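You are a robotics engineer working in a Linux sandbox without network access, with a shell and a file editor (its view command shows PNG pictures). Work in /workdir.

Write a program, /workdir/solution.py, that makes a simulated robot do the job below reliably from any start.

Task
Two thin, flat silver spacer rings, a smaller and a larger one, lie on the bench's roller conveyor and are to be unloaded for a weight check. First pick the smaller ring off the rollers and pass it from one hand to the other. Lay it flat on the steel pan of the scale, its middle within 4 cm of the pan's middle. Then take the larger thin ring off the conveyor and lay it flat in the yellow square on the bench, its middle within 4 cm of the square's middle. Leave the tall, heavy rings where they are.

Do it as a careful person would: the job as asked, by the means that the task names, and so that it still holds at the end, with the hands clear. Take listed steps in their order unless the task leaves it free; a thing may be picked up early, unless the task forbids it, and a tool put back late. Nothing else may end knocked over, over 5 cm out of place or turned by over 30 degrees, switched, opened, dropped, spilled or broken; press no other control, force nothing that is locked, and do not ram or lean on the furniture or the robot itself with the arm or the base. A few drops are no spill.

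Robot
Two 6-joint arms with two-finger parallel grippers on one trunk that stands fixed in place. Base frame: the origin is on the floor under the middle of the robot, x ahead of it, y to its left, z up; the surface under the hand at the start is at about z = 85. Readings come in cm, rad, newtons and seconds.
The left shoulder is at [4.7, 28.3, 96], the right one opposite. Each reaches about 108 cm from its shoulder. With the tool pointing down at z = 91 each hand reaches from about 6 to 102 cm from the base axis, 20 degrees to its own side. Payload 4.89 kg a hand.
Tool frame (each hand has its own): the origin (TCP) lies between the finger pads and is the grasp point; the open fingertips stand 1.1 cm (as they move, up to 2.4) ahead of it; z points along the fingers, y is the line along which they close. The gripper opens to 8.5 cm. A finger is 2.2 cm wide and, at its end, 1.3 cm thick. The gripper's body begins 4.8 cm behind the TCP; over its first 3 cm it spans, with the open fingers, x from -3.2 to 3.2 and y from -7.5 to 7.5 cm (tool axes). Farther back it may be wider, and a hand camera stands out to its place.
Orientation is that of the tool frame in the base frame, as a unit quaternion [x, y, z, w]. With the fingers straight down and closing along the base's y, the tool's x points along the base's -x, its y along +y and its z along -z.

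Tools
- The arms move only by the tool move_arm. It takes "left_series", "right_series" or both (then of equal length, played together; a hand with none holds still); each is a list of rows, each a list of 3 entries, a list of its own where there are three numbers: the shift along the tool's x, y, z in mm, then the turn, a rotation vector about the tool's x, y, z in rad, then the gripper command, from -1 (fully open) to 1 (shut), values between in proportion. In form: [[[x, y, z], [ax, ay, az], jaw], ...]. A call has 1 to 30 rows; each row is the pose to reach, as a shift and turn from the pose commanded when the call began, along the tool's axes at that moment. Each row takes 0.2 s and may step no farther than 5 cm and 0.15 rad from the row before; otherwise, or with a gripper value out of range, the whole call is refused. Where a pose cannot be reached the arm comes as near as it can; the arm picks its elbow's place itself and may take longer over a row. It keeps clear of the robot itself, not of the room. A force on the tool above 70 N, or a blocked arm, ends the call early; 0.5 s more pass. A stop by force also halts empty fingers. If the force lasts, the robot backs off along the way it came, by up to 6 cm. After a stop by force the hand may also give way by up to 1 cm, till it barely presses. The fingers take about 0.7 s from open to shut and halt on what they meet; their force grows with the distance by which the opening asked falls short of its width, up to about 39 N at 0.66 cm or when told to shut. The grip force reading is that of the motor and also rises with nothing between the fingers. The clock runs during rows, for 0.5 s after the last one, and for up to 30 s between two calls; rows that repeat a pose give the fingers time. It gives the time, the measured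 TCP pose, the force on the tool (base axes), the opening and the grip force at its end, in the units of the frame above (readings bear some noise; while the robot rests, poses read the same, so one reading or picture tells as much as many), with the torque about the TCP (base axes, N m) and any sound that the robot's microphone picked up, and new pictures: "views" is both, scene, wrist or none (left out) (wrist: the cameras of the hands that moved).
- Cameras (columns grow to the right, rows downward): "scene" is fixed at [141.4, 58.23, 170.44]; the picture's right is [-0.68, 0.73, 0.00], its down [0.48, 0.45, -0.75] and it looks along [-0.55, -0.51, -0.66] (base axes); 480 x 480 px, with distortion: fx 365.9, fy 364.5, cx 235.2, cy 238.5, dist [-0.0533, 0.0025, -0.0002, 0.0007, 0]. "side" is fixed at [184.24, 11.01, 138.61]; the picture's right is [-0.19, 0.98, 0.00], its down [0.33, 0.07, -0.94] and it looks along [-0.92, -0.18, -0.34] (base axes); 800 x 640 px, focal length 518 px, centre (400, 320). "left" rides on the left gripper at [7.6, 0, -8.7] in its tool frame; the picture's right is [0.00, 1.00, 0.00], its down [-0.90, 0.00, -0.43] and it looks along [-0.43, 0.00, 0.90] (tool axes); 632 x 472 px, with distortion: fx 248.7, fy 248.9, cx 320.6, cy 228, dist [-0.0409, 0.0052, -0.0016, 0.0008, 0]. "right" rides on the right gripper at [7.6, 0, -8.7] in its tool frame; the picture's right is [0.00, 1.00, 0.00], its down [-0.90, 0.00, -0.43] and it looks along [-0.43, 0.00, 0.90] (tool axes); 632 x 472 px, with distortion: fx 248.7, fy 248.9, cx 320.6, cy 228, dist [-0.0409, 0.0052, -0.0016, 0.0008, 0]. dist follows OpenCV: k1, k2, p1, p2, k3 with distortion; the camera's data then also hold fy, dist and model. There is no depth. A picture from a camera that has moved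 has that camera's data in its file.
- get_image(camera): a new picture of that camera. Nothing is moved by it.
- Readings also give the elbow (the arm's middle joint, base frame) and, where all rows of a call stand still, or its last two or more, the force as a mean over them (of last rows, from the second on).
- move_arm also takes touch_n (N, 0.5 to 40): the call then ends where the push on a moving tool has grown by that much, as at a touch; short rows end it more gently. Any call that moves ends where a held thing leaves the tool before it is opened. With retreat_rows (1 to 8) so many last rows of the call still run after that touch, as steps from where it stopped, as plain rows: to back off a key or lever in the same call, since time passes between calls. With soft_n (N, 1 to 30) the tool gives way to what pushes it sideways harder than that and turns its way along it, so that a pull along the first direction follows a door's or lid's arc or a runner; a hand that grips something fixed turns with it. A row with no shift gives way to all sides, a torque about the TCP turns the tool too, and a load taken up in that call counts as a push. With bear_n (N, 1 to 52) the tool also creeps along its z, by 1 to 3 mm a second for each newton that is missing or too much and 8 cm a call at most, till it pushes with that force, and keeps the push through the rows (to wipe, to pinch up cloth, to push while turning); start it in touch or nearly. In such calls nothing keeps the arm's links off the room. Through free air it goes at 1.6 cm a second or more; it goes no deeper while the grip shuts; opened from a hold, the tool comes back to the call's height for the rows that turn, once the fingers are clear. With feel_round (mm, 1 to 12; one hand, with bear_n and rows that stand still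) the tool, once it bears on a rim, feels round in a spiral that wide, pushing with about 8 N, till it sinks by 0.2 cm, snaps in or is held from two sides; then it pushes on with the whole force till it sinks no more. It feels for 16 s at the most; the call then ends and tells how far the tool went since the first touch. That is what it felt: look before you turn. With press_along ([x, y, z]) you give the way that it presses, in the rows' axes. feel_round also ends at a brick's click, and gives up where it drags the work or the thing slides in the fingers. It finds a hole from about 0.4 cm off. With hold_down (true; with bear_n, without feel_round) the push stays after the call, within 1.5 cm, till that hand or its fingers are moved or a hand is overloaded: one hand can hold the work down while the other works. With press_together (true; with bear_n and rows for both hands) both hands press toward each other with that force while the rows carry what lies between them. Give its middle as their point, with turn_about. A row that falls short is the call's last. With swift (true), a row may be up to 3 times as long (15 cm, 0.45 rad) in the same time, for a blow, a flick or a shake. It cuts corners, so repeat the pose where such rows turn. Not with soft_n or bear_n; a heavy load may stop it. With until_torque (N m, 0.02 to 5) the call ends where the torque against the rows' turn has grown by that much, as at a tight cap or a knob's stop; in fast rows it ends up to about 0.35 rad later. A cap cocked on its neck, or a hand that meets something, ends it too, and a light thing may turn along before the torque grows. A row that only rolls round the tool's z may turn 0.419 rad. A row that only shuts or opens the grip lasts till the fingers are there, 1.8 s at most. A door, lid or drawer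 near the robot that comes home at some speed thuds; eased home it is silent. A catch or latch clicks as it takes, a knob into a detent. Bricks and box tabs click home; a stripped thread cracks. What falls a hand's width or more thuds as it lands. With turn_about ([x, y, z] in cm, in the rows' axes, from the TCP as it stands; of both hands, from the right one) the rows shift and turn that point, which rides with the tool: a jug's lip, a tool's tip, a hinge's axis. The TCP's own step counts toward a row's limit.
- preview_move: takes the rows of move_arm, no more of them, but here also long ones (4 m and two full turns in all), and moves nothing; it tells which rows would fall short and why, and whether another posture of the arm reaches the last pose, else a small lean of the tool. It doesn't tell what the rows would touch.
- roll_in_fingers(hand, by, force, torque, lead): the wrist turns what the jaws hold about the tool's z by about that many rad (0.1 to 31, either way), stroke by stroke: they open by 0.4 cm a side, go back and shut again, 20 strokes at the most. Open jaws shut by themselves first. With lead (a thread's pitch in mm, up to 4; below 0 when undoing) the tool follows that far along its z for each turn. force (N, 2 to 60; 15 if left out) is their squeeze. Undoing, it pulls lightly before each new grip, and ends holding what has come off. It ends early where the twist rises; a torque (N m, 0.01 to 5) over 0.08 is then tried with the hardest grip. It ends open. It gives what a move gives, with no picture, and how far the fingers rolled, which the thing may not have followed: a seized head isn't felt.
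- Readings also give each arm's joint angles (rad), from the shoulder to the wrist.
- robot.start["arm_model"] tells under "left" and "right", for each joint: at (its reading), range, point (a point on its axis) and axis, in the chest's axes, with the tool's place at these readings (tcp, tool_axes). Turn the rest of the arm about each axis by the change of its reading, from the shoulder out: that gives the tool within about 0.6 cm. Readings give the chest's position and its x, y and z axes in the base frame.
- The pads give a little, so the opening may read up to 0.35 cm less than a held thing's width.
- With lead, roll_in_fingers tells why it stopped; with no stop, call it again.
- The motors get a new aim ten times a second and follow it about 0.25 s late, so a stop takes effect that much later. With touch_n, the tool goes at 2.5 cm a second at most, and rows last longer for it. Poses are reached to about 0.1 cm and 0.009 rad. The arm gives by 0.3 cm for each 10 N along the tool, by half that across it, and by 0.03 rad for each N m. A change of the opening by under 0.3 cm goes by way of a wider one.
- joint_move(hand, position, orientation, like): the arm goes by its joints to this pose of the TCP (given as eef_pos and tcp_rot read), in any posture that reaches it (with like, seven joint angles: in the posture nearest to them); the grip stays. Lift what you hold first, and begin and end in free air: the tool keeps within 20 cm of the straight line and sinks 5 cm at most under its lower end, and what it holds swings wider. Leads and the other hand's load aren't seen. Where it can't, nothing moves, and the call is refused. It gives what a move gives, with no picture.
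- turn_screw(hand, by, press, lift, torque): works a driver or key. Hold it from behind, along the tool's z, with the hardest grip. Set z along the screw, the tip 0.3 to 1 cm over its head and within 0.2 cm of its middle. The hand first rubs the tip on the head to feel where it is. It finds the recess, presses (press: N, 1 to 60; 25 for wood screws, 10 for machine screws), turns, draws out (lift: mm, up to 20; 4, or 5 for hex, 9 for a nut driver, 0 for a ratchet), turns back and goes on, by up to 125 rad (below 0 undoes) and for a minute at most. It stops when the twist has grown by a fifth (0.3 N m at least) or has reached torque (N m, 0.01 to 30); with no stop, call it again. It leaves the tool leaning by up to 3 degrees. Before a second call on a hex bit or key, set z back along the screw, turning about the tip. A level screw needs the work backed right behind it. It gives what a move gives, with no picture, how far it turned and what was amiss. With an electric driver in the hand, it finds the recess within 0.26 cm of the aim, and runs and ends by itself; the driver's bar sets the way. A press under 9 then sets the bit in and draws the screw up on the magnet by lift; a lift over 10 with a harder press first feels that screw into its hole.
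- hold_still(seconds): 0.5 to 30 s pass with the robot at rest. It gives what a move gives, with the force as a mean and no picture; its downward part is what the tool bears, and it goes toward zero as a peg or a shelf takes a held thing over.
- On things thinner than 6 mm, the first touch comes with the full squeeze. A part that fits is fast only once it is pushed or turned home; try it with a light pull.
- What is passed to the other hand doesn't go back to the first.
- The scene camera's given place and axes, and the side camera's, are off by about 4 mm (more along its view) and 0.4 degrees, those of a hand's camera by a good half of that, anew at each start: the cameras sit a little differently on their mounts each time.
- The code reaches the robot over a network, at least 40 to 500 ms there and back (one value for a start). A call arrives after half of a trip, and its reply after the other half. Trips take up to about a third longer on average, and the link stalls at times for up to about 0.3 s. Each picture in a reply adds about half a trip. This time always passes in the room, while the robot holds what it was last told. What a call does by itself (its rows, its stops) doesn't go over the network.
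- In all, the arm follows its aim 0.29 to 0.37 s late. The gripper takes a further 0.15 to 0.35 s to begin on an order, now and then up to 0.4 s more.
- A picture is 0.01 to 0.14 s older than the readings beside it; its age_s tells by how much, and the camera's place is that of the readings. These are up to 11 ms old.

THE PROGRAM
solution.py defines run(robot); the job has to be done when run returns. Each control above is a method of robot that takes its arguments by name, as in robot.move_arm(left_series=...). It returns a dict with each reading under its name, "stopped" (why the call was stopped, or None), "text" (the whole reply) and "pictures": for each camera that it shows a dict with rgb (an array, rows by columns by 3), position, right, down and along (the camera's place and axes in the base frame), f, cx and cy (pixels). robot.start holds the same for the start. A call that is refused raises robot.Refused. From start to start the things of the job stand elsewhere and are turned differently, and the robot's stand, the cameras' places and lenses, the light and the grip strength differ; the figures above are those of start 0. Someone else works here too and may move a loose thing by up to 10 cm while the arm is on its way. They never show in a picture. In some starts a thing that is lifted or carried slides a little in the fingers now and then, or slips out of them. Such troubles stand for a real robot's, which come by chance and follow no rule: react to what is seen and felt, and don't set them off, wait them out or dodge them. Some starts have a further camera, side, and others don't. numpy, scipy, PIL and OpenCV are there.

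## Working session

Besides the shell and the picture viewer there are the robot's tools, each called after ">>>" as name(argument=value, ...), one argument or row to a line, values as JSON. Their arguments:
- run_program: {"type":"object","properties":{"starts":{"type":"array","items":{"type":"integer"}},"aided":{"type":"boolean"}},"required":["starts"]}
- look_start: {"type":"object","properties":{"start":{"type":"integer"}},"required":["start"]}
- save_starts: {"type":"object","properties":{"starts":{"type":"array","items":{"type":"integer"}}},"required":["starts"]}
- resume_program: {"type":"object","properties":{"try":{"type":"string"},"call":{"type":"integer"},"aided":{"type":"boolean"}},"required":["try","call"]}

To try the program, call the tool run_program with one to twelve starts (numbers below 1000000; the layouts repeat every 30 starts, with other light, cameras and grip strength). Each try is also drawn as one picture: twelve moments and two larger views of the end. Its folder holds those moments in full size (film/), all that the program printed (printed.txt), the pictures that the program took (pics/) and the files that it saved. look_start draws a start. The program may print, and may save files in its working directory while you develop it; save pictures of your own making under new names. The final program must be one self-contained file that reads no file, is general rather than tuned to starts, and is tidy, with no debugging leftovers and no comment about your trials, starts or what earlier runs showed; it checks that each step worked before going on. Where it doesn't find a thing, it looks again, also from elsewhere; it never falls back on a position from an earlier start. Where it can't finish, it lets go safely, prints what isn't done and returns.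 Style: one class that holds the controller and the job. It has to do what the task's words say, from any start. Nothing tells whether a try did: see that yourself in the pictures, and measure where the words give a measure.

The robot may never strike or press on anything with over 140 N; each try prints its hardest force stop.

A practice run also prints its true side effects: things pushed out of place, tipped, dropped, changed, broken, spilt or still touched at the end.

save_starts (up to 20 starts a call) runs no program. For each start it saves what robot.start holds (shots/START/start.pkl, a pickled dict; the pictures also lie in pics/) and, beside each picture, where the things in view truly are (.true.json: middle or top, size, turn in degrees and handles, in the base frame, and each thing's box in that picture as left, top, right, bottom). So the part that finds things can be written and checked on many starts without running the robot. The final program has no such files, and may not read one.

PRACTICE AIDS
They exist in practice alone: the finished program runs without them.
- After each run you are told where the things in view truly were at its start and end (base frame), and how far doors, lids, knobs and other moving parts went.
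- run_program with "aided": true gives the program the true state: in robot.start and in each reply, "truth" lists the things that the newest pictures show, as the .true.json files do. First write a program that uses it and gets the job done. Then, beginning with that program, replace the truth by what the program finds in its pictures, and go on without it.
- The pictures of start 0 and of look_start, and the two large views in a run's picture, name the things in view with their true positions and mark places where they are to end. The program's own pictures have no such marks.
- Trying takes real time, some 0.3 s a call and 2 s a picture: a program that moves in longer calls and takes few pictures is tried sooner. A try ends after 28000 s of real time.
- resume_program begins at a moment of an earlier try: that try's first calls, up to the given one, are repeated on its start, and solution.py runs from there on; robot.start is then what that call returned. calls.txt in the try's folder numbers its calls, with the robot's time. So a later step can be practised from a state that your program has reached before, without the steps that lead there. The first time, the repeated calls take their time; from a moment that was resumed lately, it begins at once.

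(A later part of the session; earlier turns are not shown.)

>>> run_program(
  starts=[4],
  aided=true,
)

```text
start 4: the program ran to its end; ended at 159 s after 76 calls; force stops 0; side effects: none; picture: runs/009_start4/film.png
truly, at the start (base frame, cm): small spacer ring middle [83.6, 28.4, 91.4], turned 85.0 degrees; scale pan top [84.5, -48.5, 91.0], turned -90.0 degrees; large spacer ring middle [85.0, 48.0, 91.4], turned -48.0 degrees; yellow square top [79.0, -9.0, 85.0], turned -90.0 degrees; track start button middle [66.0, 13.7, 91.7], slid to -0.0 (shut 0.0, open 0.4); track stop button middle [71.5, 13.7, 91.7], slid to -0.0 (shut 0.0, open 0.4); track direction switch middle [78.5, 13.7, 92.3], turned to 0.0 degrees (shut 0.0, open 70.0); thirty-third bench conveyor roller middle [84.0, 29.1, 89.4], turned to -0.0 degrees (shut 0.0, open 360.0); thirty-fourth bench conveyor roller middle [84.0, 24.5, 89.4], turned to 0.0 degrees (shut 0.0, open 360.0); thirty-second bench conveyor roller middle [84.0, 33.7, 89.4], turned to -0.0 degrees (shut 0.0, open 360.0); thirty-first bench conveyor roller middle [84.0, 38.2, 89.4], turned to -0.0 degrees (shut 0.0, open 360.0); track power switch middle [87.5, 13.7, 92.3], turned to 70.0 degrees (shut 0.0, open 70.0); thirtieth bench conveyor roller middle [84.0, 42.8, 89.4], turned to -0.0 degrees (shut 0.0, open 360.0); twenty-ninth bench conveyor roller middle [84.0, 47.4, 89.4], turned to -0.0 degrees (shut 0.0, open 360.0); twenty-eighth bench conveyor roller middle [84.0, 52.0, 89.4], turned to 0.0 degrees (shut 0.0, open 360.0); track emergency switch middle [97.0, 14.5, 93.9], slid to 0.0 (shut 0.0, open 0.8)
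truly, at the end (base frame, cm): small spacer ring middle [84.3, -48.3, 91.4], turned 46.0 degrees; scale pan top [84.5, -48.5, 91.0], turned -90.0 degrees; large spacer ring middle [79.6, -9.0, 85.4], turned -43.0 degrees; yellow square top [79.0, -9.0, 85.0], turned -90.0 degrees; tare button middle [65.7, -56.0, 89.2], slid to -0.0 (shut 0.0, open 0.2); track start button middle [66.0, 13.7, 91.7], slid to -0.0 (shut 0.0, open 0.4); thirtieth bench conveyor roller middle [84.0, 42.8, 89.4], turned to 0.0 degrees (shut 0.0, open 360.0); thirty-first bench conveyor roller middle [84.0, 38.2, 89.4], turned to -0.0 degrees (shut 0.0, open 360.0); bench scale middle [82.3, -48.5, 88.0], turned -90.0 degrees; twenty-ninth bench conveyor roller middle [84.0, 47.4, 89.4], turned to -0.0 degrees (shut 0.0, open 360.0); track stop button middle [71.5, 13.7, 91.7], slid to -0.0 (shut 0.0, open 0.4); thirty-second bench conveyor roller middle [84.0, 33.7, 89.4], turned to -0.0 degrees (shut 0.0, open 360.0); twenty-eighth bench conveyor roller middle [84.0, 52.0, 89.4], turned to -0.0 degrees (shut 0.0, open 360.0); thirty-third bench conveyor roller middle [84.0, 29.1, 89.4], turned to -0.0 degrees (shut 0.0, open 360.0); twenty-seventh bench conveyor roller middle [84.0, 56.5, 89.4], turned to 0.0 degrees (shut 0.0, open 360.0); thirty-fourth bench conveyor roller middle [84.0, 24.5, 89.4], turned to -0.0 degrees (shut 0.0, open 360.0)
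truly, parts that move: track start button slides from 0 (shut) to 4 (open) mm: -0 at the start, -0 to -0 on the way, -0 at the end; track stop button slides from 0 (shut) to 4 (open) mm: -0 at the start, -0 to -0 on the way, -0 at the end; track direction switch turns from 0 (shut) to 70 (open) degrees: 0 at the start, 0 to 0 on the way, 0 at the end; thirty-third bench conveyor roller turns from 0 (shut) to 360 (open) degrees: -0 at the start, -0 to -0 on the way, -0 at the end; thirty-fourth bench conveyor roller turns from 0 (shut) to 360 (open) degrees: 0 at the start, 0 to 0 on the way, -0 at the end; thirty-second bench conveyor roller turns from 0 (shut) to 360 (open) degrees: -0 at the start, -0 to -0 on the way, -0 at the end; thirty-first bench conveyor roller turns from 0 (shut) to 360 (open) degrees: -0 at the start, -0 to -0 on the way, -0 at the end; track power switch turns from 0 (shut) to 70 (open) degrees: 70 at the start, 70 to 70 on the way, 70 at the end
Both rings are in place.
```

```bash
cd /workdir; cut -c1-190 runs/009_start4/log.txt
```

```text
[12.3]   move right [ 75.77 -10.69 116.87] err [-0.05 -0.06 -0.13] 0.004 F [-0.1, -0.6, 0.3] gap 8.53 el 0.681 
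[12.3]   pic right ('small', array([83.6, 28.4, 91.4]), 0) ('large', array([85. , 48. , 91.4]), 0)
[16.3]   move right [ 81.77 -47.96 119.2 ] err [-0.13 -0.14  0.2 ] 0.005 F [0.4, 0.2, -0.6] gap 8.53 el 0.6 
[16.3]   pic right ('small', array([83.6, 28.4, 91.4]), 0) ('large', array([85. , 48. , 91.4]), 0)
[16.3] SURVEY (array([79.4, -9.2, 85. ]), 0.58, 2) (array([ 84.2, -48.4,  91. ]), 0.41, 0) (array([66.2, 12.8, 92.1]), 59.68, 2)
[19.8]   move right [ 52.16 -41.79 111.94] err [ 0.16  0.21 -0.06] 0.006 F [0.3, -0.6, -0.3] gap 8.53 el 1.744 
[22.2]   move left [ 81.37  41.37 118.15] err [-0.13 -0.05  0.05] 0.003 F [0.0, -0.7, -0.9] gap 8.51 el 0.684 
[22.2]   pic left ('small', array([83.6, 28.4, 91.4]), 0) ('large', array([85. , 48. , 91.4]), 0)
[22.2]   pic scene ('small', array([83.6, 28.4, 91.4]), 0) ('large', array([85. , 48. , 91.4]), 0)
[22.2]   pic side ('small', array([83.6, 28.4, 91.4]), 0) ('large', array([85. , 48. , 91.4]), 0)
[27.3]   move left [ 86.06  27.54 104.26] err [ 0.32  0.12 -0.14] 0.004 F [-1.2, 0.0, -0.1] gap 8.51 el 0.819 
[27.3]   pic left ('small', array([83.6, 28.4, 91.4]), 0) ('large', array([85. , 48. , 91.4]), 0)
[27.3] near small [83.65 27.8  91.4 ] small [83.3  28.39 91.4 ] tilt [0. 0.] s 0.81 ERR [-0.3  -0.01  0.  ] truetilt 0
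[27.3] near large [83.65 27.8  91.4 ] large [84.67 48.08 91.4 ] tilt [0. 0.] s 0.54 ERR [-0.33  0.08  0.  ] truetilt 0
[27.3] GRIP left (0, -1, 15, np.float64(4.0), array([ 0.77, -0.07]))
[33.2]   move left [82.56 33.66 97.59] err [-0.12 -0.13 -0.04] 0.005 F [-0.3, -0.5, 0.1] gap 3.61 el 1.347 
[33.2]   pic left ('small', array([83.6, 28.4, 91.4]), 0) ('large', array([85. , 48. , 91.4]), 0)
[33.2] close_in left small [83.27 28.39 91.61] tilt [0.23 0.76] s 0.67 ERR [-0.33 -0.01  0.21] truetilt 0
[35.4]   move left [82.65 33.87 95.32] err [-0.    0.08  0.19] 0.004 F [-0.3, 0.5, -0.4] gap 3.61 el 1.372 
[37.4]   move left [82.64 33.77 93.62] err [-0.01 -0.02 -0.01] 0.004 F [0.1, 0.3, -0.7] gap 3.61 el 1.391 
[39.3]   grip left F [0.3, 0.0, 0.4] gap 1.23 24.5 
[40.8]   move left [82.69 33.73 96.64] err [ 0.04 -0.05  0.03] 0.000 F [0.5, 0.1, -0.3] gap 1.23 el 1.356 
[40.8]   pic left ('small', array([83.2, 28.5, 94.4]), 0) ('large', array([85. , 48. , 91.4]), 0)
[40.8] HOLD left 0.65 [ 0.47 -5.28  2.22] [-0.25  0.01 -0.97] small [82.82 28.44 94.39] tilt [-0.37  0.45] s 0.00 ERR [-0.38 -0.06 -0.01] truetilt 0
[42.8]   move left [ 82.6   33.61 100.58] err [-0.1  -0.1  -0.01] 0.003 F [0.3, 0.6, -1.1] gap 1.23 el 1.299 
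[45.9]   move left [ 52.66  33.   100.57] err [ 0.1   0.34 -0.02] 0.004 F [-0.3, 0.5, -0.8] gap 1.23 el 2.145 
[48.8]   move left [53.54  5.34 93.42] err [ 0.03 -0.28  0.13] 0.008 F [-0.1, 0.6, -0.3] gap 1.23 el 1.894 
[50.9]   move left [62.78 -4.45 94.34] err [-0.02  0.06  0.05] 0.006 F [-0.5, 0.4, -1.5] gap 1.23 el 1.463 
[51.8]   move left [62.7  -4.48 94.27] err [-0.1   0.03 -0.02] 0.005 F [0.4, -0.2, -1.8] gap 1.23 el 1.464 
[51.8]   pic left ('small', array([63.2, -9.7, 92. ]), 1) ('large', array([85. , 48. , 91.4]), 0)
[51.8] HOLD left 0.75 [ 0.41 -5.26  2.19] [-0.26  0.   -0.97] small [62.86 -9.73 92.02] tilt [-0.09 -0.12] s 0.00 ERR [-0.34 -0.03  0.02] truetilt 1
[54.5]   move right [ 62.96 -25.07 102.08] err [0.06 0.09 0.08] 0.005 F [0.2, -0.1, 0.4] gap 3.58 el 1.422 
[55.4]   move right [ 62.87 -25.21 101.94] err [-0.03 -0.05 -0.03] 0.006 F [0.6, -0.1, 0.1] gap 3.58 el 1.438 
[60.5]   move right [ 62.92 -15.23  97.46] err [ 0.03 -0.07 -0.01] 0.005 F [-0.1, 0.1, -0.3] gap 3.58 el 1.401 
[60.5]   pic left ('small', array([63.2, -9.7, 92. ]), 1) ('large', array([85. , 48. , 91.4]), 0)
[60.5] HOLD left 0.72 [ 0.42 -5.27  2.2 ] [-0.26  0.   -0.97] small [62.86 -9.73 92.01] tilt [ 0.01 -0.17] s 0.00 ERR [-0.34 -0.03  0.01] truetilt 1
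[60.5] close_in right small [62.86 -9.73 92.01] tilt [ 0.01 -0.17] s 0.72 ERR [-0.34 -0.03  0.01] truetilt 1
[62.7]   move right [ 62.9  -15.07  95.48] err [0.01 0.09 0.02] 0.006 F [0.1, -0.2, 0.9] gap 3.58 el 1.438 
[64.4]   move right [ 62.93 -15.22  93.93] err [ 0.04 -0.06 -0.03] 0.007 F [-0.5, 0.3, 0.4] gap 3.58 el 1.456 
[66.3]   grip right F [1.1, 2.7, 0.0] gap 1.43 25.2 
[68.0]   grip left F [-0.6, 0.2, -0.9] gap 3.55 0.1 
[69.8]   move left [62.63 -4.39 98.37] err [-0.12  0.12  0.06] 0.000 F [0.9, 0.4, -0.3] gap 3.55 el 1.41 
[71.1]   move left [ 62.65  -4.32 103.01] err [0.02 0.07 0.01] 0.000 F [-0.1, 0.5, 0.2] gap 3.55 el 1.339 
[74.6]   move left [ 52.    42.17 111.89] err [ 0.    0.17 -0.11] 0.005 F [0.5, -0.8, 0.0] gap 8.52 el 1.747 
[74.6]   pic right ('small', array([63. , -9.9, 91.9]), 0) ('large', array([85. , 48. , 91.4]), 0)
[74.6] HOLD right 0.87 [-0.14  5.22  2.53] [ 0.21 -0.01 -0.98] small [63.06 -9.99 91.37] tilt [ 0.13 -0.05] s 0.00 ERR [ 0.06 -0.09 -0.53] truetilt 0
[77.4]   move right [ 76.66 -28.45  96.48] err [-0.09 -0.03 -0.06] 0.007 F [0.6, -0.7, -0.3] gap 1.43 el 1.061 
[80.1]   move right [ 81.02 -52.59  96.92] err [-0.14  0.05 -0.02] 0.006 F [0.0, 0.6, -0.4] gap 1.43 el 0.871 
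[81.0]   move right [ 81.15 -52.62  97.  ] err [-0.01  0.02  0.06] 0.006 F [-0.4, -0.1, -0.9] gap 1.43 el 0.862 
[81.0]   pic right ('small', array([ 84.2, -48.4,  95. ]), 0) ('large', array([85. , 48. , 91.4]), 0)
[81.0] HOLD right 0.82 [-0.15  5.17  2.51] [ 0.2  -0.01 -0.98] small [ 84.19 -48.43  94.51] tilt [ 0.04 -0.48] s 0.00 ERR [-0.01 -0.03 -0.49] truetilt 0
[82.8]   move right [ 81.14 -52.68  95.43] err [-0.03 -0.1   0.  ] 0.009 F [0.8, -0.1, -0.6] gap 1.43 el 0.888 
[85.5]   move right [ 81.27 -52.6   93.63] err [ 0.1  -0.02  0.5 ] 0.006 F [-0.5, -0.6, 1.0] gap 1.43 el 0.925 stopped in row 11 (right hand): the force on the tool changed by as much as was
[87.2]   grip right F [-0.2, -0.6, 0.3] gap 3.64 0.1 
[89.0]   move right [ 81.28 -52.62  97.53] err [ 0.01 -0.02 -0.1 ] 0.000 F [0.1, -0.9, -0.5] gap 3.64 el 0.843 
[90.3]   move right [ 81.27 -52.51 103.13] err [-0.01  0.11  0.13] 0.000 F [-0.7, -1.1, 0.4] gap 3.64 el 0.702 
[92.4]   move right [ 86.17 -48.67 104.46] err [-0.15 -0.1   0.06] 0.006 F [-0.3, -0.6, -0.5] gap 8.5 el 0.853 
[92.4]   pic right ('small', array([ 84.3, -48.3,  91.4]), 0) ('large', array([85. , 48. , 91.4]), 0)
[92.4] near small [ 84.2 -48.4  91.4] small [ 84.45 -48.41  91.4 ] tilt [0. 0.] s 1.02 ERR [ 0.15 -0.11  0.  ] truetilt 0
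[92.4] near large [ 84.2 -48.4  91.4] None
[97.7]   move right [ 52.17 -41.81 111.92] err [ 0.17  0.19 -0.08] 0.010 F [-0.3, -1.1, 0.0] gap 8.5 el 1.744 
[100.6]   move left [ 86.64  48.24 103.96] err [-0.15 -0.   -0.04] 0.004 F [1.6, 0.7, 1.0] gap 8.52 el 0.841 
[100.6]   pic left ('small', array([ 84.3, -48.3,  91.4]), 0) ('large', array([85. , 48. , 91.4]), 0)
[100.6] near large [84.67 48.08 91.  ] large [84.68 47.91 91.4 ] tilt [0. 0.] s 0.77 ERR [-0.32 -0.09  0.  ] truetilt 0
[100.6] near small [84.67 48.08 91.  ] None
[100.6] GRIP left (20, -1, 0, 10.0, array([0.85, 0.02]))
[107.0]   move left [82.6  54.16 97.33] err [ 0.18  0.05 -0.1 ] 0.005 F [0.1, 0.1, 0.6] gap 3.63 el 1.033 
[107.0]   pic left ('small', array([ 84.3, -48.3,  91.4]), 0) ('large', array([85. , 48. , 91.4]), 0)
[107.0] close_in left large [84.77 47.87 91.71] tilt [-0.02  0.58] s 0.74 ERR [-0.23 -0.13  0.31] truetilt 0
[109.2]   move left [82.55 54.01 94.95] err [ 0.04 -0.06  0.02] 0.004 F [-0.9, -0.4, 0.1] gap 3.63 el 1.077 
[110.9]   move left [82.44 54.18 93.52] err [-0.07  0.11  0.09] 0.006 F [0.2, -0.6, 0.5] gap 3.63 el 1.091 
[112.8]   grip left F [-0.4, -0.2, 0.3] gap 1.32 24.2 
[114.4]   move left [82.38 54.17 96.52] err [-0.07  0.    0.  ] 0.000 F [-0.2, -0.5, -0.1] gap 1.32 el 1.047 
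[114.4]   pic left ('small', array([ 84.3, -48.3,  91.4]), 0) ('large', array([84.4, 48. , 94.4]), 0)
[114.4] HOLD left 0.68 [ 0.52 -6.46  2.1 ] [ 0.01  0.01 -1.  ] large [84.09 47.92 94.42] tilt [-0.19  0.53] s 0.00 ERR [-0.31 -0.08  0.02] truetilt 0
[115.9]   move left [82.36 54.17 97.38] err [-0.03  0.02  0.01] 0.002 F [0.1, -0.1, -1.1] gap 1.32 el 1.03 
[119.0]   move left [49.96 53.13 97.27] err [-0.01  0.2  -0.1 ] 0.008 F [-0.3, -0.6, -1.4] gap 1.32 el 2.059 
[123.3]   move left [51.48  6.13 93.16] err [ 0.34 -0.18 -0.01] 0.005 F [0.2, -1.3, -1.4] gap 1.32 el 1.784 
[126.0]   move left [76.56 -3.46 93.41] err [-0.08 -0.1   0.24] 0.003 F [0.4, 0.3, -1.3] gap 1.32 el 0.735 
[126.9]   move left [76.7  -3.41 90.58] err [ 0.06 -0.05  0.01] 0.007 F [0.2, 0.7, -1.4] gap 1.32 el 0.782 
[126.9]   pic left ('small', array([ 84.3, -48.3,  91.4]), 0) ('large', array([79.7, -9.1, 88.3]), 1)
[126.9] HOLD left 0.69 [ 0.5  -6.43  2.19] [ 0.  0. -1.] large [79.49 -9.2  88.32] tilt [-0.01 -0.38] s 0.00 ERR [-0.21 -0.1   0.02] truetilt 1
[128.3]   move left [76.59 -3.27 89.  ] err [-0.04  0.12 -0.12] 0.007 F [-0.1, 0.9, -0.8] gap 1.32 el 0.812 
[130.6]   move left [76.61 -3.3  87.54] err [-0.02  0.09  0.72] 0.009 F [0.4, -0.1, 0.4] gap 1.32 el 0.843 stopped in row 9 (left hand): the force on the tool changed by as much as was asked
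[132.3]   grip left F [0.7, 0.8, 0.3] gap 3.61 0.1 
[134.3]   move left [76.69 -3.36 91.45] err [ 0.08 -0.06 -0.09] 0.000 F [1.0, 0.3, -0.2] gap 3.61 el 0.777 
[135.8]   move left [ 76.71  -3.37 103.08] err [ 0.02 -0.01  0.08] 0.002 F [0.0, -0.2, 0.2] gap 3.61 el 0.471 
[138.5]   move left [ 76.88  -7.27 104.56] err [ 0.06  0.13 -0.  ] 0.003 F [0.1, 0.4, 0.4] gap 8.55 el 0.798 
[138.5]   pic left ('small', array([ 84.3, -48.3,  91.4]), 0) ('large', array([79.6, -9. , 85.4]), 0)
[138.5] near large [79.4 -9.2 85.4] large [79.25 -8.86 85.4 ] tilt [0. 0.] s 0.94 ERR [-0.35  0.14  0.  ] truetilt 0
[138.5] near small [79.4 -9.2 85.4] small [79.31 -8.9  85.4 ] tilt [0. 0.] s 0.60 ERR [-4.99 39.4  -6.  ] truetilt 0
[144.7]   move left [ 51.87  42.05 112.2 ] err [-0.13  0.05  0.2 ] 0.006 F [-0.2, -0.9, -0.4] gap 8.55 el 1.74 
[148.2]   move right [ 79.96  -8.79 102.95] err [-0.14  0.1  -0.05] 0.006 F [0.7, 0.0, -0.2] gap 8.5 el 0.855 
[148.2]   pic right ('small', array([ 84.3, -48.3,  91.4]), 0) ('large', array([79.6, -9. , 85.4]), 0)
[148.2] near large [79.4 -9.2 85.4] large [79.74 -9.05 85.4 ] tilt [0. 0.] s 1.03 ERR [ 0.14 -0.05  0.  ] truetilt 0
[148.2] near small [79.4 -9.2 85.4] small [79.75 -9.03 85.4 ] tilt [0. 0.] s 0.63 ERR [-4.55 39.27 -6.  ] truetilt 0
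[153.5]   move right [ 86.48 -48.68 104.14] err [ 0.16 -0.11 -0.26] 0.008 F [0.0, 0.2, -0.9] gap 8.5 el 0.848 
[153.5]   pic right ('small', array([ 84.3, -48.3,  91.4]), 0) ('large', array([79.6, -9. , 85.4]), 0)
[153.5] near small [ 84.2 -48.4  91.4] small [ 84.42 -48.43  91.4 ] tilt [0. 0.] s 1.04 ERR [ 0.12 -0.13  0.  ] truetilt 0
[153.5] near large [ 84.2 -48.4  91.4] None
[158.8]   move right [ 52.15 -41.95 112.01] err [0.15 0.05 0.01] 0.010 F [0.4, 0.2, -1.0] gap 8.5 el 1.742 
```

View /workdir/runs/009_start4/film.png

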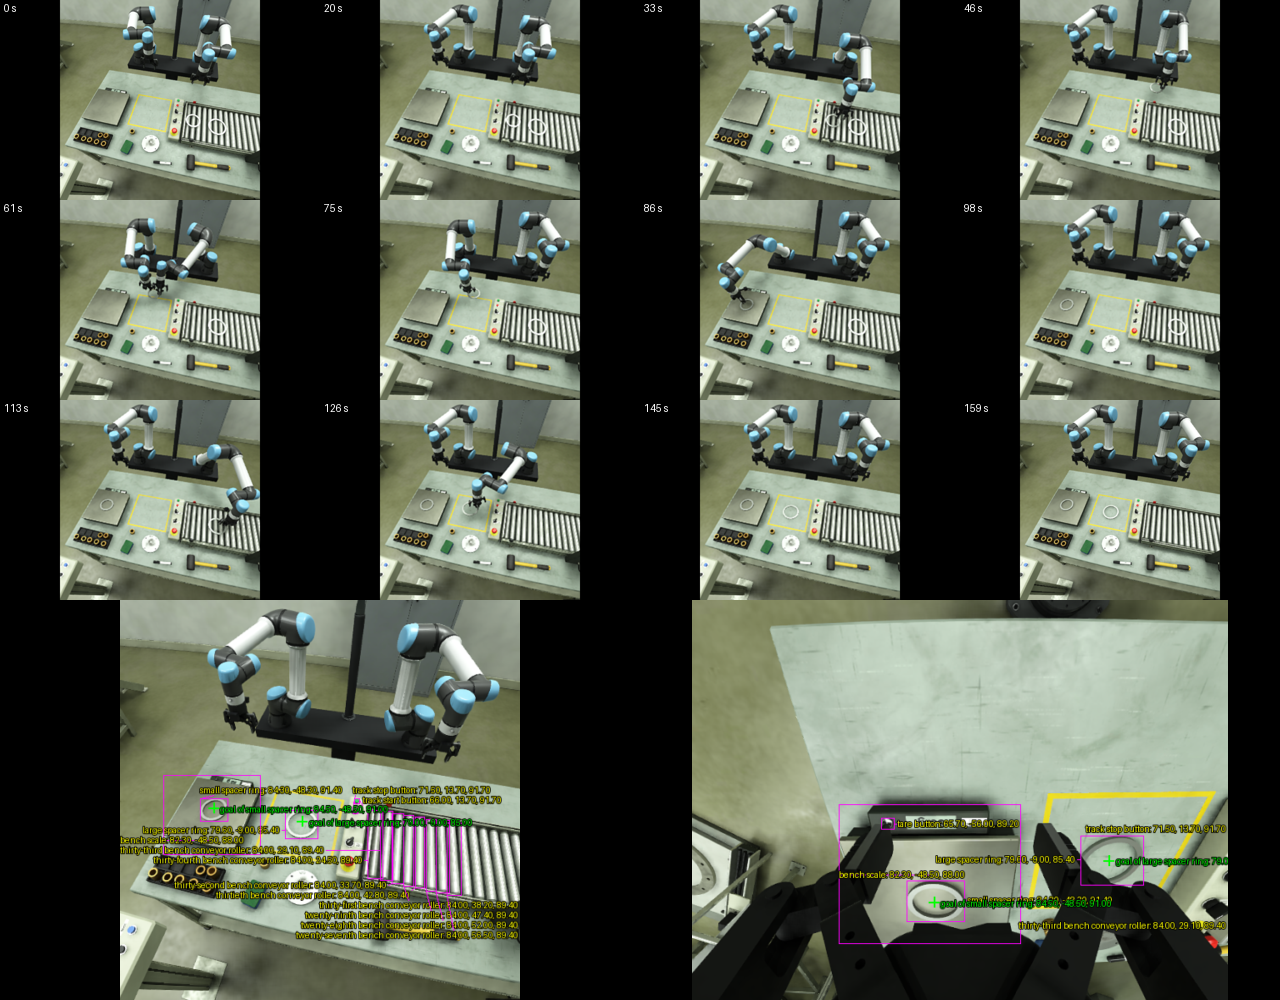

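```bash
cd /workdir && wc -l core.py tail.py && sed -n 1,420p core.py
```

```text
  845 core.py
   47 tail.py
  892 total
"""Unload two spacer rings from a roller conveyor.

The small ring is pinched at its rim by the left hand, passed level to the right
hand and laid on the scale; the large ring is laid in the yellow square.
Lengths are in cm and angles in rad, in the base frame unless said otherwise.
"""
import itertools
from types import SimpleNamespace

import cv2
import numpy as np
from scipy import ndimage
from scipy.spatial.transform import Rotation

UP = np.array([0.0, 0.0, 1.0])

# The rings: outer radius, width of the rim, thickness.
RADIUS = {"small": 6.0, "large": 7.2}
RIM, THICK = 1.2, 0.8

# The furniture's dimensions; where it stands is found in the pictures.
BENCH = 85.0
PAN_TOP = ROLLER_TOP = BENCH + 6.0
BUTTON_TOP, BUTTON_PITCH = BENCH + 7.1, 5.5
SQUARE_SIDE, PAN_SIDE = 33.0, 32.0
# Blocks (x from, x to, y from, y to, height over the bench). The conveyor's are
# measured from its green button, with x along the rollers and y along the track.
CONVEYOR_BLOCKS = (
    (-3.0, 36.0, -3.0, 6.0, 6.0),       # control box
    (-1.5, 7.0, -1.5, 1.5, 7.5),        # start and stop buttons
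    (10.0, 24.0, -2.5, 2.5, 9.0),       # switches
    (28.5, 33.5, -2.0, 3.5, 11.0),      # emergency stop
    (-0.5, 36.5, 6.0, 8.6, 8.5),        # end plate
    (-0.5, 36.5, 6.0, 170.0, 6.0),      # rollers
    (-0.5, 1.7, 6.0, 170.0, 7.2),       # near rail
    (34.3, 36.5, 6.0, 170.0, 7.2),      # far rail
    (-0.5, 1.7, 12.0, 15.0, 10.3),      # reflector
    (34.3, 37.5, 12.0, 15.5, 10.3),     # light barrier
)
SCALE_BLOCKS = (
    (-16.0, 16.0, -16.0, 16.0, 6.0),    # pan
    (-21.5, -16.0, -10.5, 10.5, 4.5),   # display
)

# The gripper.
FULL_GAP, PINCH_GAP = 8.5, 3.6
TIP, FINGER_HALF_WIDTH = 2.38, 1.1
CAMERA = np.array([7.6, 0.0, -8.7])
# The two hands lean opposite ways along the rim, so that they clear each other.
GIVING_LEAN, LEAN_APART = np.radians(15), np.radians(27)

CARRY_HIGH, CARRY_LOW, TRAVEL = BENCH + 12.5, BENCH + 6.0, BENCH + 18.0
MAX_STRETCH = 0.985
SURE = 0.42
TOLERANCE = 2.5
ATTEMPTS = 10


class RingUnloader:
    """The controller, the perception and the job."""

    def __init__(self, robot):
        self.robot = robot
        self.reading = robot.start
        self.arms = {hand: self.measure_arm(robot.start, hand) for hand in ("left", "right")}
        self.fixed_cameras = [name for name in ("scene", "side") if name in robot.start["pictures"]]
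        self.jaw = {"left": -1.0, "right": -1.0}
        self.held = {"left": None, "right": None}
        self.camera_bias = {"left": np.zeros(3), "right": np.zeros(3)}
        self.last_seen = {"small": None, "large": None}
        self.square = self.pan = self.conveyor = None
        self.passed = False
        self.laid = {"small": False, "large": False}

    # ------------------------------------------------------------------ the job

    def run(self):
        try:
            self.survey()
            for _ in range(3):
                for name in ("small", "large"):
                    if not self.laid[name]:
                        self.unload(name)
                self.check_both()
                if all(self.laid.values()):
                    break
        except (RuntimeError, self.robot.Refused) as trouble:
            print(f"Giving up: {trouble}")
            self.let_go_safely()
        self.report()

    def unload(self, name):
        """Bring one ring to its place, taking it up again wherever it is lost."""
        for _ in range(ATTEMPTS):
            hand = "right" if name == "small" and self.passed else "left"
            self.park(self.other(hand))
            ring = self.find_ring(hand, name)
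            if ring is None:
                continue
            if self.in_place(ring):
                self.laid[name] = True
                return
            if not self.pick(hand, ring):
                continue
            if name == "small" and not self.passed:
                if not self.hand_over():
                    continue
                hand = "right"
            if self.deliver(hand, name):
                self.laid[name] = True
                return
        raise RuntimeError(f"the {name} ring could not be brought to its place")

    def goal(self, name):
        return (self.pan if name == "small" else self.square).origin + UP * THICK / 2

    def in_place(self, ring):
        miss = ring.centre - self.goal(ring.name)
        return (np.hypot(*miss[:2]) < TOLERANCE and abs(miss[2]) < 1.0 and ring.normal[2] > 0.99
                and (self.passed or ring.name == "large"))

    def check_both(self):
        """With the hands clear, see that each ring still lies where it was laid."""
        self.park("left")
        for name in ("large", "small"):
            ring = self.inspect("right", name, self.goal(name))
            self.laid[name] = ring is not None and self.in_place(ring)
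        self.park("right")

    def report(self):
        missing = [text for text, done in (
            ("passing the small ring between the hands", self.passed),
            ("laying the small ring on the pan", self.laid["small"]),
            ("laying the large ring in the square", self.laid["large"])) if not done]
        print("Not done: " + "; ".join(missing) if missing else "Both rings are in place.")

    def let_go_safely(self):
        for hand in self.held:
            try:
                if self.holding(hand):
                    self.set_down(hand)
                self.rise(hand)
            except (RuntimeError, self.robot.Refused) as trouble:
                print(f"The {hand} hand could not be cleared: {trouble}")

    # --------------------------------------------------------------- picking up

    def pick(self, hand, ring):
        """Pinch the rim from above and lift. True if the ring is then in the hand."""
        grip = self.plan_grip(hand, ring)
        if grip is None:
            print(f"No clear grip on the {ring.name} ring.")
            return False
        position, axes = self.pinch_pose(ring, *grip)
        self.move(hand, position + 4.0 * ring.normal, axes, gap=PINCH_GAP)
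        view = self.picture(hand)
        seen = self.fit_ring(view, ring.name, ring.centre, ring.normal, 0.4, 0.04)
        if seen.score < 0.8 * SURE or np.linalg.norm(seen.centre - ring.centre) > 1.5:
            print(f"The {ring.name} ring is no longer where it was seen.")
            return False
        ring = self.settled(seen)
        self.camera_bias[hand] = view.axes.T @ (seen.centre - ring.centre)
        position, axes = self.pinch_pose(ring, *grip)
        if not self.close_in(hand, position, axes, ring.normal):
            print(f"A finger met something on its way to the {ring.name} ring.")
            return False
        if not self.shut(hand, ring):
            print(f"The fingers missed the {ring.name} ring.")
            self.release(hand, ring.normal)
            return False
        position, axes = self.pose(hand)
        return self.carry(hand, position + 3.0 * UP, axes, step=1.0) and self.check_hold(hand)

    def plan_grip(self, hand, ring):
        """The (turn, side, lean) of the best pinch that is in reach and clear of everything."""
        if ring.name == "small" and not self.passed:
            sides, leans = (-1,), (GIVING_LEAN,)
        else:
            sides, leans = (-1, 1), np.radians([0, 12, 20])
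        options = []
        for grip in itertools.product(np.radians(np.arange(-150, 151, 10)), sides, leans):
            position, axes = self.pinch_pose(ring, *grip)
            stretch, twist = self.posture(hand, position + 4.0 * ring.normal, axes)
            room = self.clearance(position, axes, ring)
            if stretch > MAX_STRETCH or abs(twist) > 2.5 or room < 0.1:
                continue
            cost = (0.3 * abs(twist) + 3.0 * abs(grip[2]) + 12.0 * max(stretch - 0.93, 0.0)
                    + 1.5 * max(1.8 - room, 0.0))
            if ring.name == "large" or self.passed:
                cost += self.plan_laying(hand, self.in_tool(ring, position, axes), self.goal(ring.name), twist)[0]
            options.append((cost, grip))
        return min(options)[1] if options else None

    @staticmethod
    def pinch_pose(ring, turn, side, lean, below=-0.05):
        """The tool pose with the rim between the fingertips.

        The hand is turned about the ring's axis, has the ring's middle to the given side along
        its y, and leans along the rim. Its lowest corner is so far below the ring's underside.
        """
        tilt = Rotation.align_vectors([ring.normal], [UP])[0].as_matrix()
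        axes = tilt @ RingUnloader.hand_axes(turn, lean)
        rim = ring.centre - side * (RADIUS[ring.name] - RIM / 2) * axes[:, 1]
        tip = rim - ring.normal * (THICK / 2 + below - FINGER_HALF_WIDTH * abs(np.sin(lean)))
        return tip - TIP * axes[:, 2], axes

    def clearance(self, position, axes, ring):
        """How near the gripper comes to the furniture and to the other ring."""
        half = PINCH_GAP / 2
        outline = ((1.1, half, TIP), (1.1, half + 1.3, TIP), (1.1, half + 1.5, 0.0), (1.4, half + 3.0, -2.0),
                   (3.2, 3.5, -4.8), (1.5, 7.5, -4.8), (4.0, 4.0, -12.0), (5.0, 5.0, -24.0))
        points = [(sx * x, sy * y, z) for x, y, z in outline for sx in (-1, 0, 1) for sy in (-1, 1)]
        points += [CAMERA + (x, y, 2.0) for x in (-2, 2) for y in (-2, 2)]
        points = position + np.array(points) @ axes.T + 0.25 * UP
        if points[:, 2].min() < BENCH:
            return 0.0
        room = 10.0
        for frame, blocks in self.furniture():
            gaps = self.block_gaps(frame, blocks, points)
            lower = points[:, 2:] < BENCH + np.array(blocks)[:, 4]
            room = min(room, gaps[lower].min(initial=room))
        other = self.last_seen["large" if ring.name == "small" else "small"]
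        if other is not None:
            low = points[points[:, 2] < other.centre[2] + 1.0]
            apart = np.linalg.norm((low - other.centre)[:, :2], axis=1) - RADIUS[other.name]
            room = min(room, apart.min(initial=room))
        return room

    def close_in(self, hand, position, axes, normal):
        """Bring the open fingers down round the rim. False if they touch something too early."""
        self.move(hand, position + 1.5 * normal, axes, step=1.0, touch_n=4)
        self.move(hand, position, axes, step=0.4, touch_n=3)
        short = (self.pose(hand)[0] - position) @ normal
        if short > 0.1 and not self.reading["stopped"]:
            self.move(hand, position, axes, step=0.1, touch_n=3)
            short = (self.pose(hand)[0] - position) @ normal
        if short > 0.4:
            self.move(hand, position + 5.0 * normal, axes, step=1.5)
        return short <= 0.4

    def shut(self, hand, ring):
        self.set_gap(hand, 0.0)
        if self.holding(hand):
            self.held[hand] = self.in_tool(ring, *self.pose(hand))
        return self.holding(hand)

    def release(self, hand, normal=UP):
        self.set_gap(hand, PINCH_GAP)
        self.held[hand] = None
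        position, axes = self.pose(hand)
        self.move(hand, position + 4.0 * normal, axes, step=1.0)

    def holding(self, hand):
        return self.jaw[hand] == 1.0 and 0.7 < self.reading[f"{hand}_finger_gap"] < 2.0

    def check_hold(self, hand):
        """Measure how the ring sits in the fingers now. False if it has left them."""
        view = self.picture(hand)
        if not self.holding(hand):
            return self.lost(hand)
        ring = self.held_ring(hand)
        bias = view.axes @ self.camera_bias[hand]
        seen = self.fit_ring(view, ring.name, ring.centre + bias, ring.normal, 0.3, 0.05)
        if seen.score < 1.2 * SURE:
            wider = self.fit_in_fingers(view, hand, ring, bias)
            seen = max(seen, wider, key=lambda fit: fit.score)
        if seen.score > 0.7 * SURE:
            seen.centre = seen.centre - bias
            self.held[hand] = self.in_tool(seen, *self.pose(hand))
        return True

    def fit_in_fingers(self, view, hand, ring, bias):
        """Fit a ring that may have swung or sagged about the fingertips."""
        position, axes = self.pose(hand)
        tip = position + (TIP - THICK / 2) * axes[:, 2]
        fits = []
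        for sag, swing in itertools.product((-0.5, -0.25, 0.0, 0.25, 0.5), (-0.3, 0.0, 0.3)):
            turn = Rotation.from_rotvec(axes @ (sag, swing, 0.0))
            fits.append(self.fit_ring(view, ring.name, tip + turn.apply(ring.centre - tip) + bias,
                                      turn.apply(ring.normal), 0.4, 0.1, starts=1))
        return max(fits, key=lambda fit: fit.score)

    def lost(self, hand):
        ring = self.held_ring(hand)
        print(f"The {ring.name} ring has slipped out of the {hand} hand.")
        self.last_seen[ring.name] = ring
        self.held[hand] = None
        return False

    def held_ring(self, hand):
        position, axes = self.pose(hand)
        held = self.held[hand]
        return SimpleNamespace(name=held.name, centre=position + axes @ held.centre, normal=axes @ held.normal)

    @staticmethod
    def in_tool(ring, position, axes):
        return SimpleNamespace(name=ring.name, centre=axes.T @ (ring.centre - position), normal=axes.T @ ring.normal)

    # ------------------------------------------------------- passing and laying

    def hand_over(self):
        """Pass the small ring, level and low over the bare bench, from left to right."""
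        meeting = self.square.origin + self.square.axes @ (-SQUARE_SIDE / 2, 0.0, 0.0)
        meeting[2] = CARRY_LOW + 1.0
        if not self.transport("left", meeting, 0.0):
            return False
        ring = self.held_ring("left")
        position, axes = self.taking_pose(ring)
        self.travel("right", position + (0.0, -10.0, 8.0), axes, PINCH_GAP)
        for height in (3.5, 2.0, 2.0):
            self.move("right", position + height * ring.normal, axes, step=2.0, touch_n=6)
            if not self.check_hold("left"):
                return False
            ring, aimed = self.held_ring("left"), position
            position, axes = self.taking_pose(ring)
            if np.linalg.norm(position - aimed) < 0.4:
                break
        if not self.close_in("right", position, axes, ring.normal) or not self.shut("right", ring):
            print("The right hand did not get hold of the small ring.")
            self.release("right")
            self.park("right")
            if self.holding("left"):
                self.set_down("left")
                return False
            return self.lost("left")
        self.release("left", ring.normal)
        if not self.holding("right"):
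            return self.lost("right")
        self.passed = True
        self.park("left")
        return self.check_hold("right")

    def taking_pose(self, ring):
        """The right hand's pinch, across the ring from the left hand's."""
        position, axes = self.pose("left")
        tilt = Rotation.align_vectors([ring.normal], [UP])[0].as_matrix()
        across = tilt.T @ (position + TIP * axes[:, 2] - ring.centre)
        turn = np.arctan2(-across[0], across[1])
        fingers = Rotation.from_rotvec(-turn * UP).apply(tilt.T @ axes[:, 2])
        lean = min(np.arctan2(fingers[0], -fingers[2]) - LEAN_APART, 0.0)
        return self.pinch_pose(ring, turn, 1, lean, below=0.2)

    def deliver(self, hand, name):
        """Carry the held ring to its place, lay it down and see that it lies there."""
        goal = self.goal(name)
        twist = self.posture(hand, *self.pose(hand))[1]
        turn = self.plan_laying(hand, self.held[hand], goal, twist)[1]
        if not (self.transport(hand, goal + 3.0 * UP, turn) and self.set_down(hand, goal, turn)):
            return False
        ring = self.inspect(hand, name, goal)
        return ring is not None and self.in_place(ring)

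    def plan_laying(self, hand, held, goal, twist_now):
        """The (cost, turn) with which the hand best lays the ring at the goal."""
        options = []
        for turn in np.radians(np.arange(-130, 131, 10)):
            stretch, twist = self.posture(hand, *self.level_pose(held, goal + 3.0 * UP, turn))
            cost = 0.1 * abs(twist - twist_now) + 12.0 * max(stretch - 0.93, 0.0) + 100.0 * max(stretch - MAX_STRETCH, 0.0)
            options.append((cost + 10.0 * (abs(twist - twist_now) > 2.7 or abs(twist) > 2.5), turn))
        return min(options)

    def level_pose(self, held, centre, turn):
        """The tool pose that holds the ring level with its middle at the given place."""
        upright = self.hand_axes(turn, 0.0)
        axes = Rotation.align_vectors([UP], [upright @ held.normal])[0].as_matrix() @ upright
        return centre - axes @ held.centre, axes

    def transport(self, hand, target, turn):
        """Carry the ring to the target, keeping it level, low and away from the controls."""
        points = self.route(self.held_ring(hand).centre, target)
        axes = self.pose(hand)[1]
        first_turn = np.arctan2(-axes[0, 1], axes[1, 1])
        lengths = np.cumsum([np.linalg.norm((b - a)[:2]) for a, b in zip(points, points[1:])]) + 1e-6
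        for point, share in zip(points[1:], lengths / lengths[-1]):
            position, axes = self.level_pose(self.held[hand], point, first_turn + share * (turn - first_turn))
            if not self.carry(hand, self.within_reach(hand, position, axes), axes):
                return False
        return self.check_hold(hand)

    def route(self, start, end):
        """Waypoints from start to end that go round the control box and the scale's display."""
        corners = [start[:2]]
        x, y, _ = self.conveyor.axes.T @ (start - self.conveyor.origin)
        if y > -8.0:
            corners += [(self.conveyor.origin + self.conveyor.axes @ point)[:2]
                        for point in ((min(x, -13.0), y, 0.0), (-13.0, -12.0, 0.0))]
        if end[2] > PAN_TOP and np.hypot(*(end - self.pan.origin)[:2]) < PAN_SIDE / 2:
            x, y, _ = self.pan.axes.T @ (start - self.pan.origin)
            if x < -10.0 or y > 26.0:
                corners.append((self.pan.origin + self.pan.axes @ (-6.0, 25.0, 0.0))[:2])
        corners.append(end[:2])
        heights = [max(CARRY_LOW, self.surface(np.linspace(a, b, 25), 8.0).max() + 3.0)
                   for a, b in zip(corners, corners[1:])]
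        points = [start]
        for corner, before, after in zip(corners, [0.0] + heights, heights + [end[2]]):
            points.append(np.append(corner, max(before, after)))
        points.append(end)
        return [start] + [b for a, b in zip(points, points[1:]) if np.linalg.norm(b - a) > 0.5 or b is end]

    def carry(self, hand, position, axes, step=3.0, **options):
        self.move(hand, position, axes, step=step, **options)
        return self.holding(hand) or self.lost(hand)

    def set_down(self, hand, goal=None, turn=None):
        """Lower the ring till it touches, let go and lift the hand. Without a goal: right here."""
        position, axes = self.pose(hand)
        if goal is None:
            goal = self.held_ring(hand).centre
            goal[2] = self.surface(goal, RADIUS[self.held[hand].name]) + THICK / 2
            position = position + goal - self.held_ring(hand).centre
        else:
            position, axes = self.level_pose(self.held[hand], goal, turn)
            position = self.within_reach(hand, position, axes)
        if not self.carry(hand, position + 1.5 * UP, axes, step=1.5):
            return False
        if not self.carry(hand, position - 0.8 * UP, axes, step=0.25, touch_n=2):
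            return False
        self.last_seen[self.held[hand].name] = self.held_ring(hand)
        self.release(hand)
        return True
```

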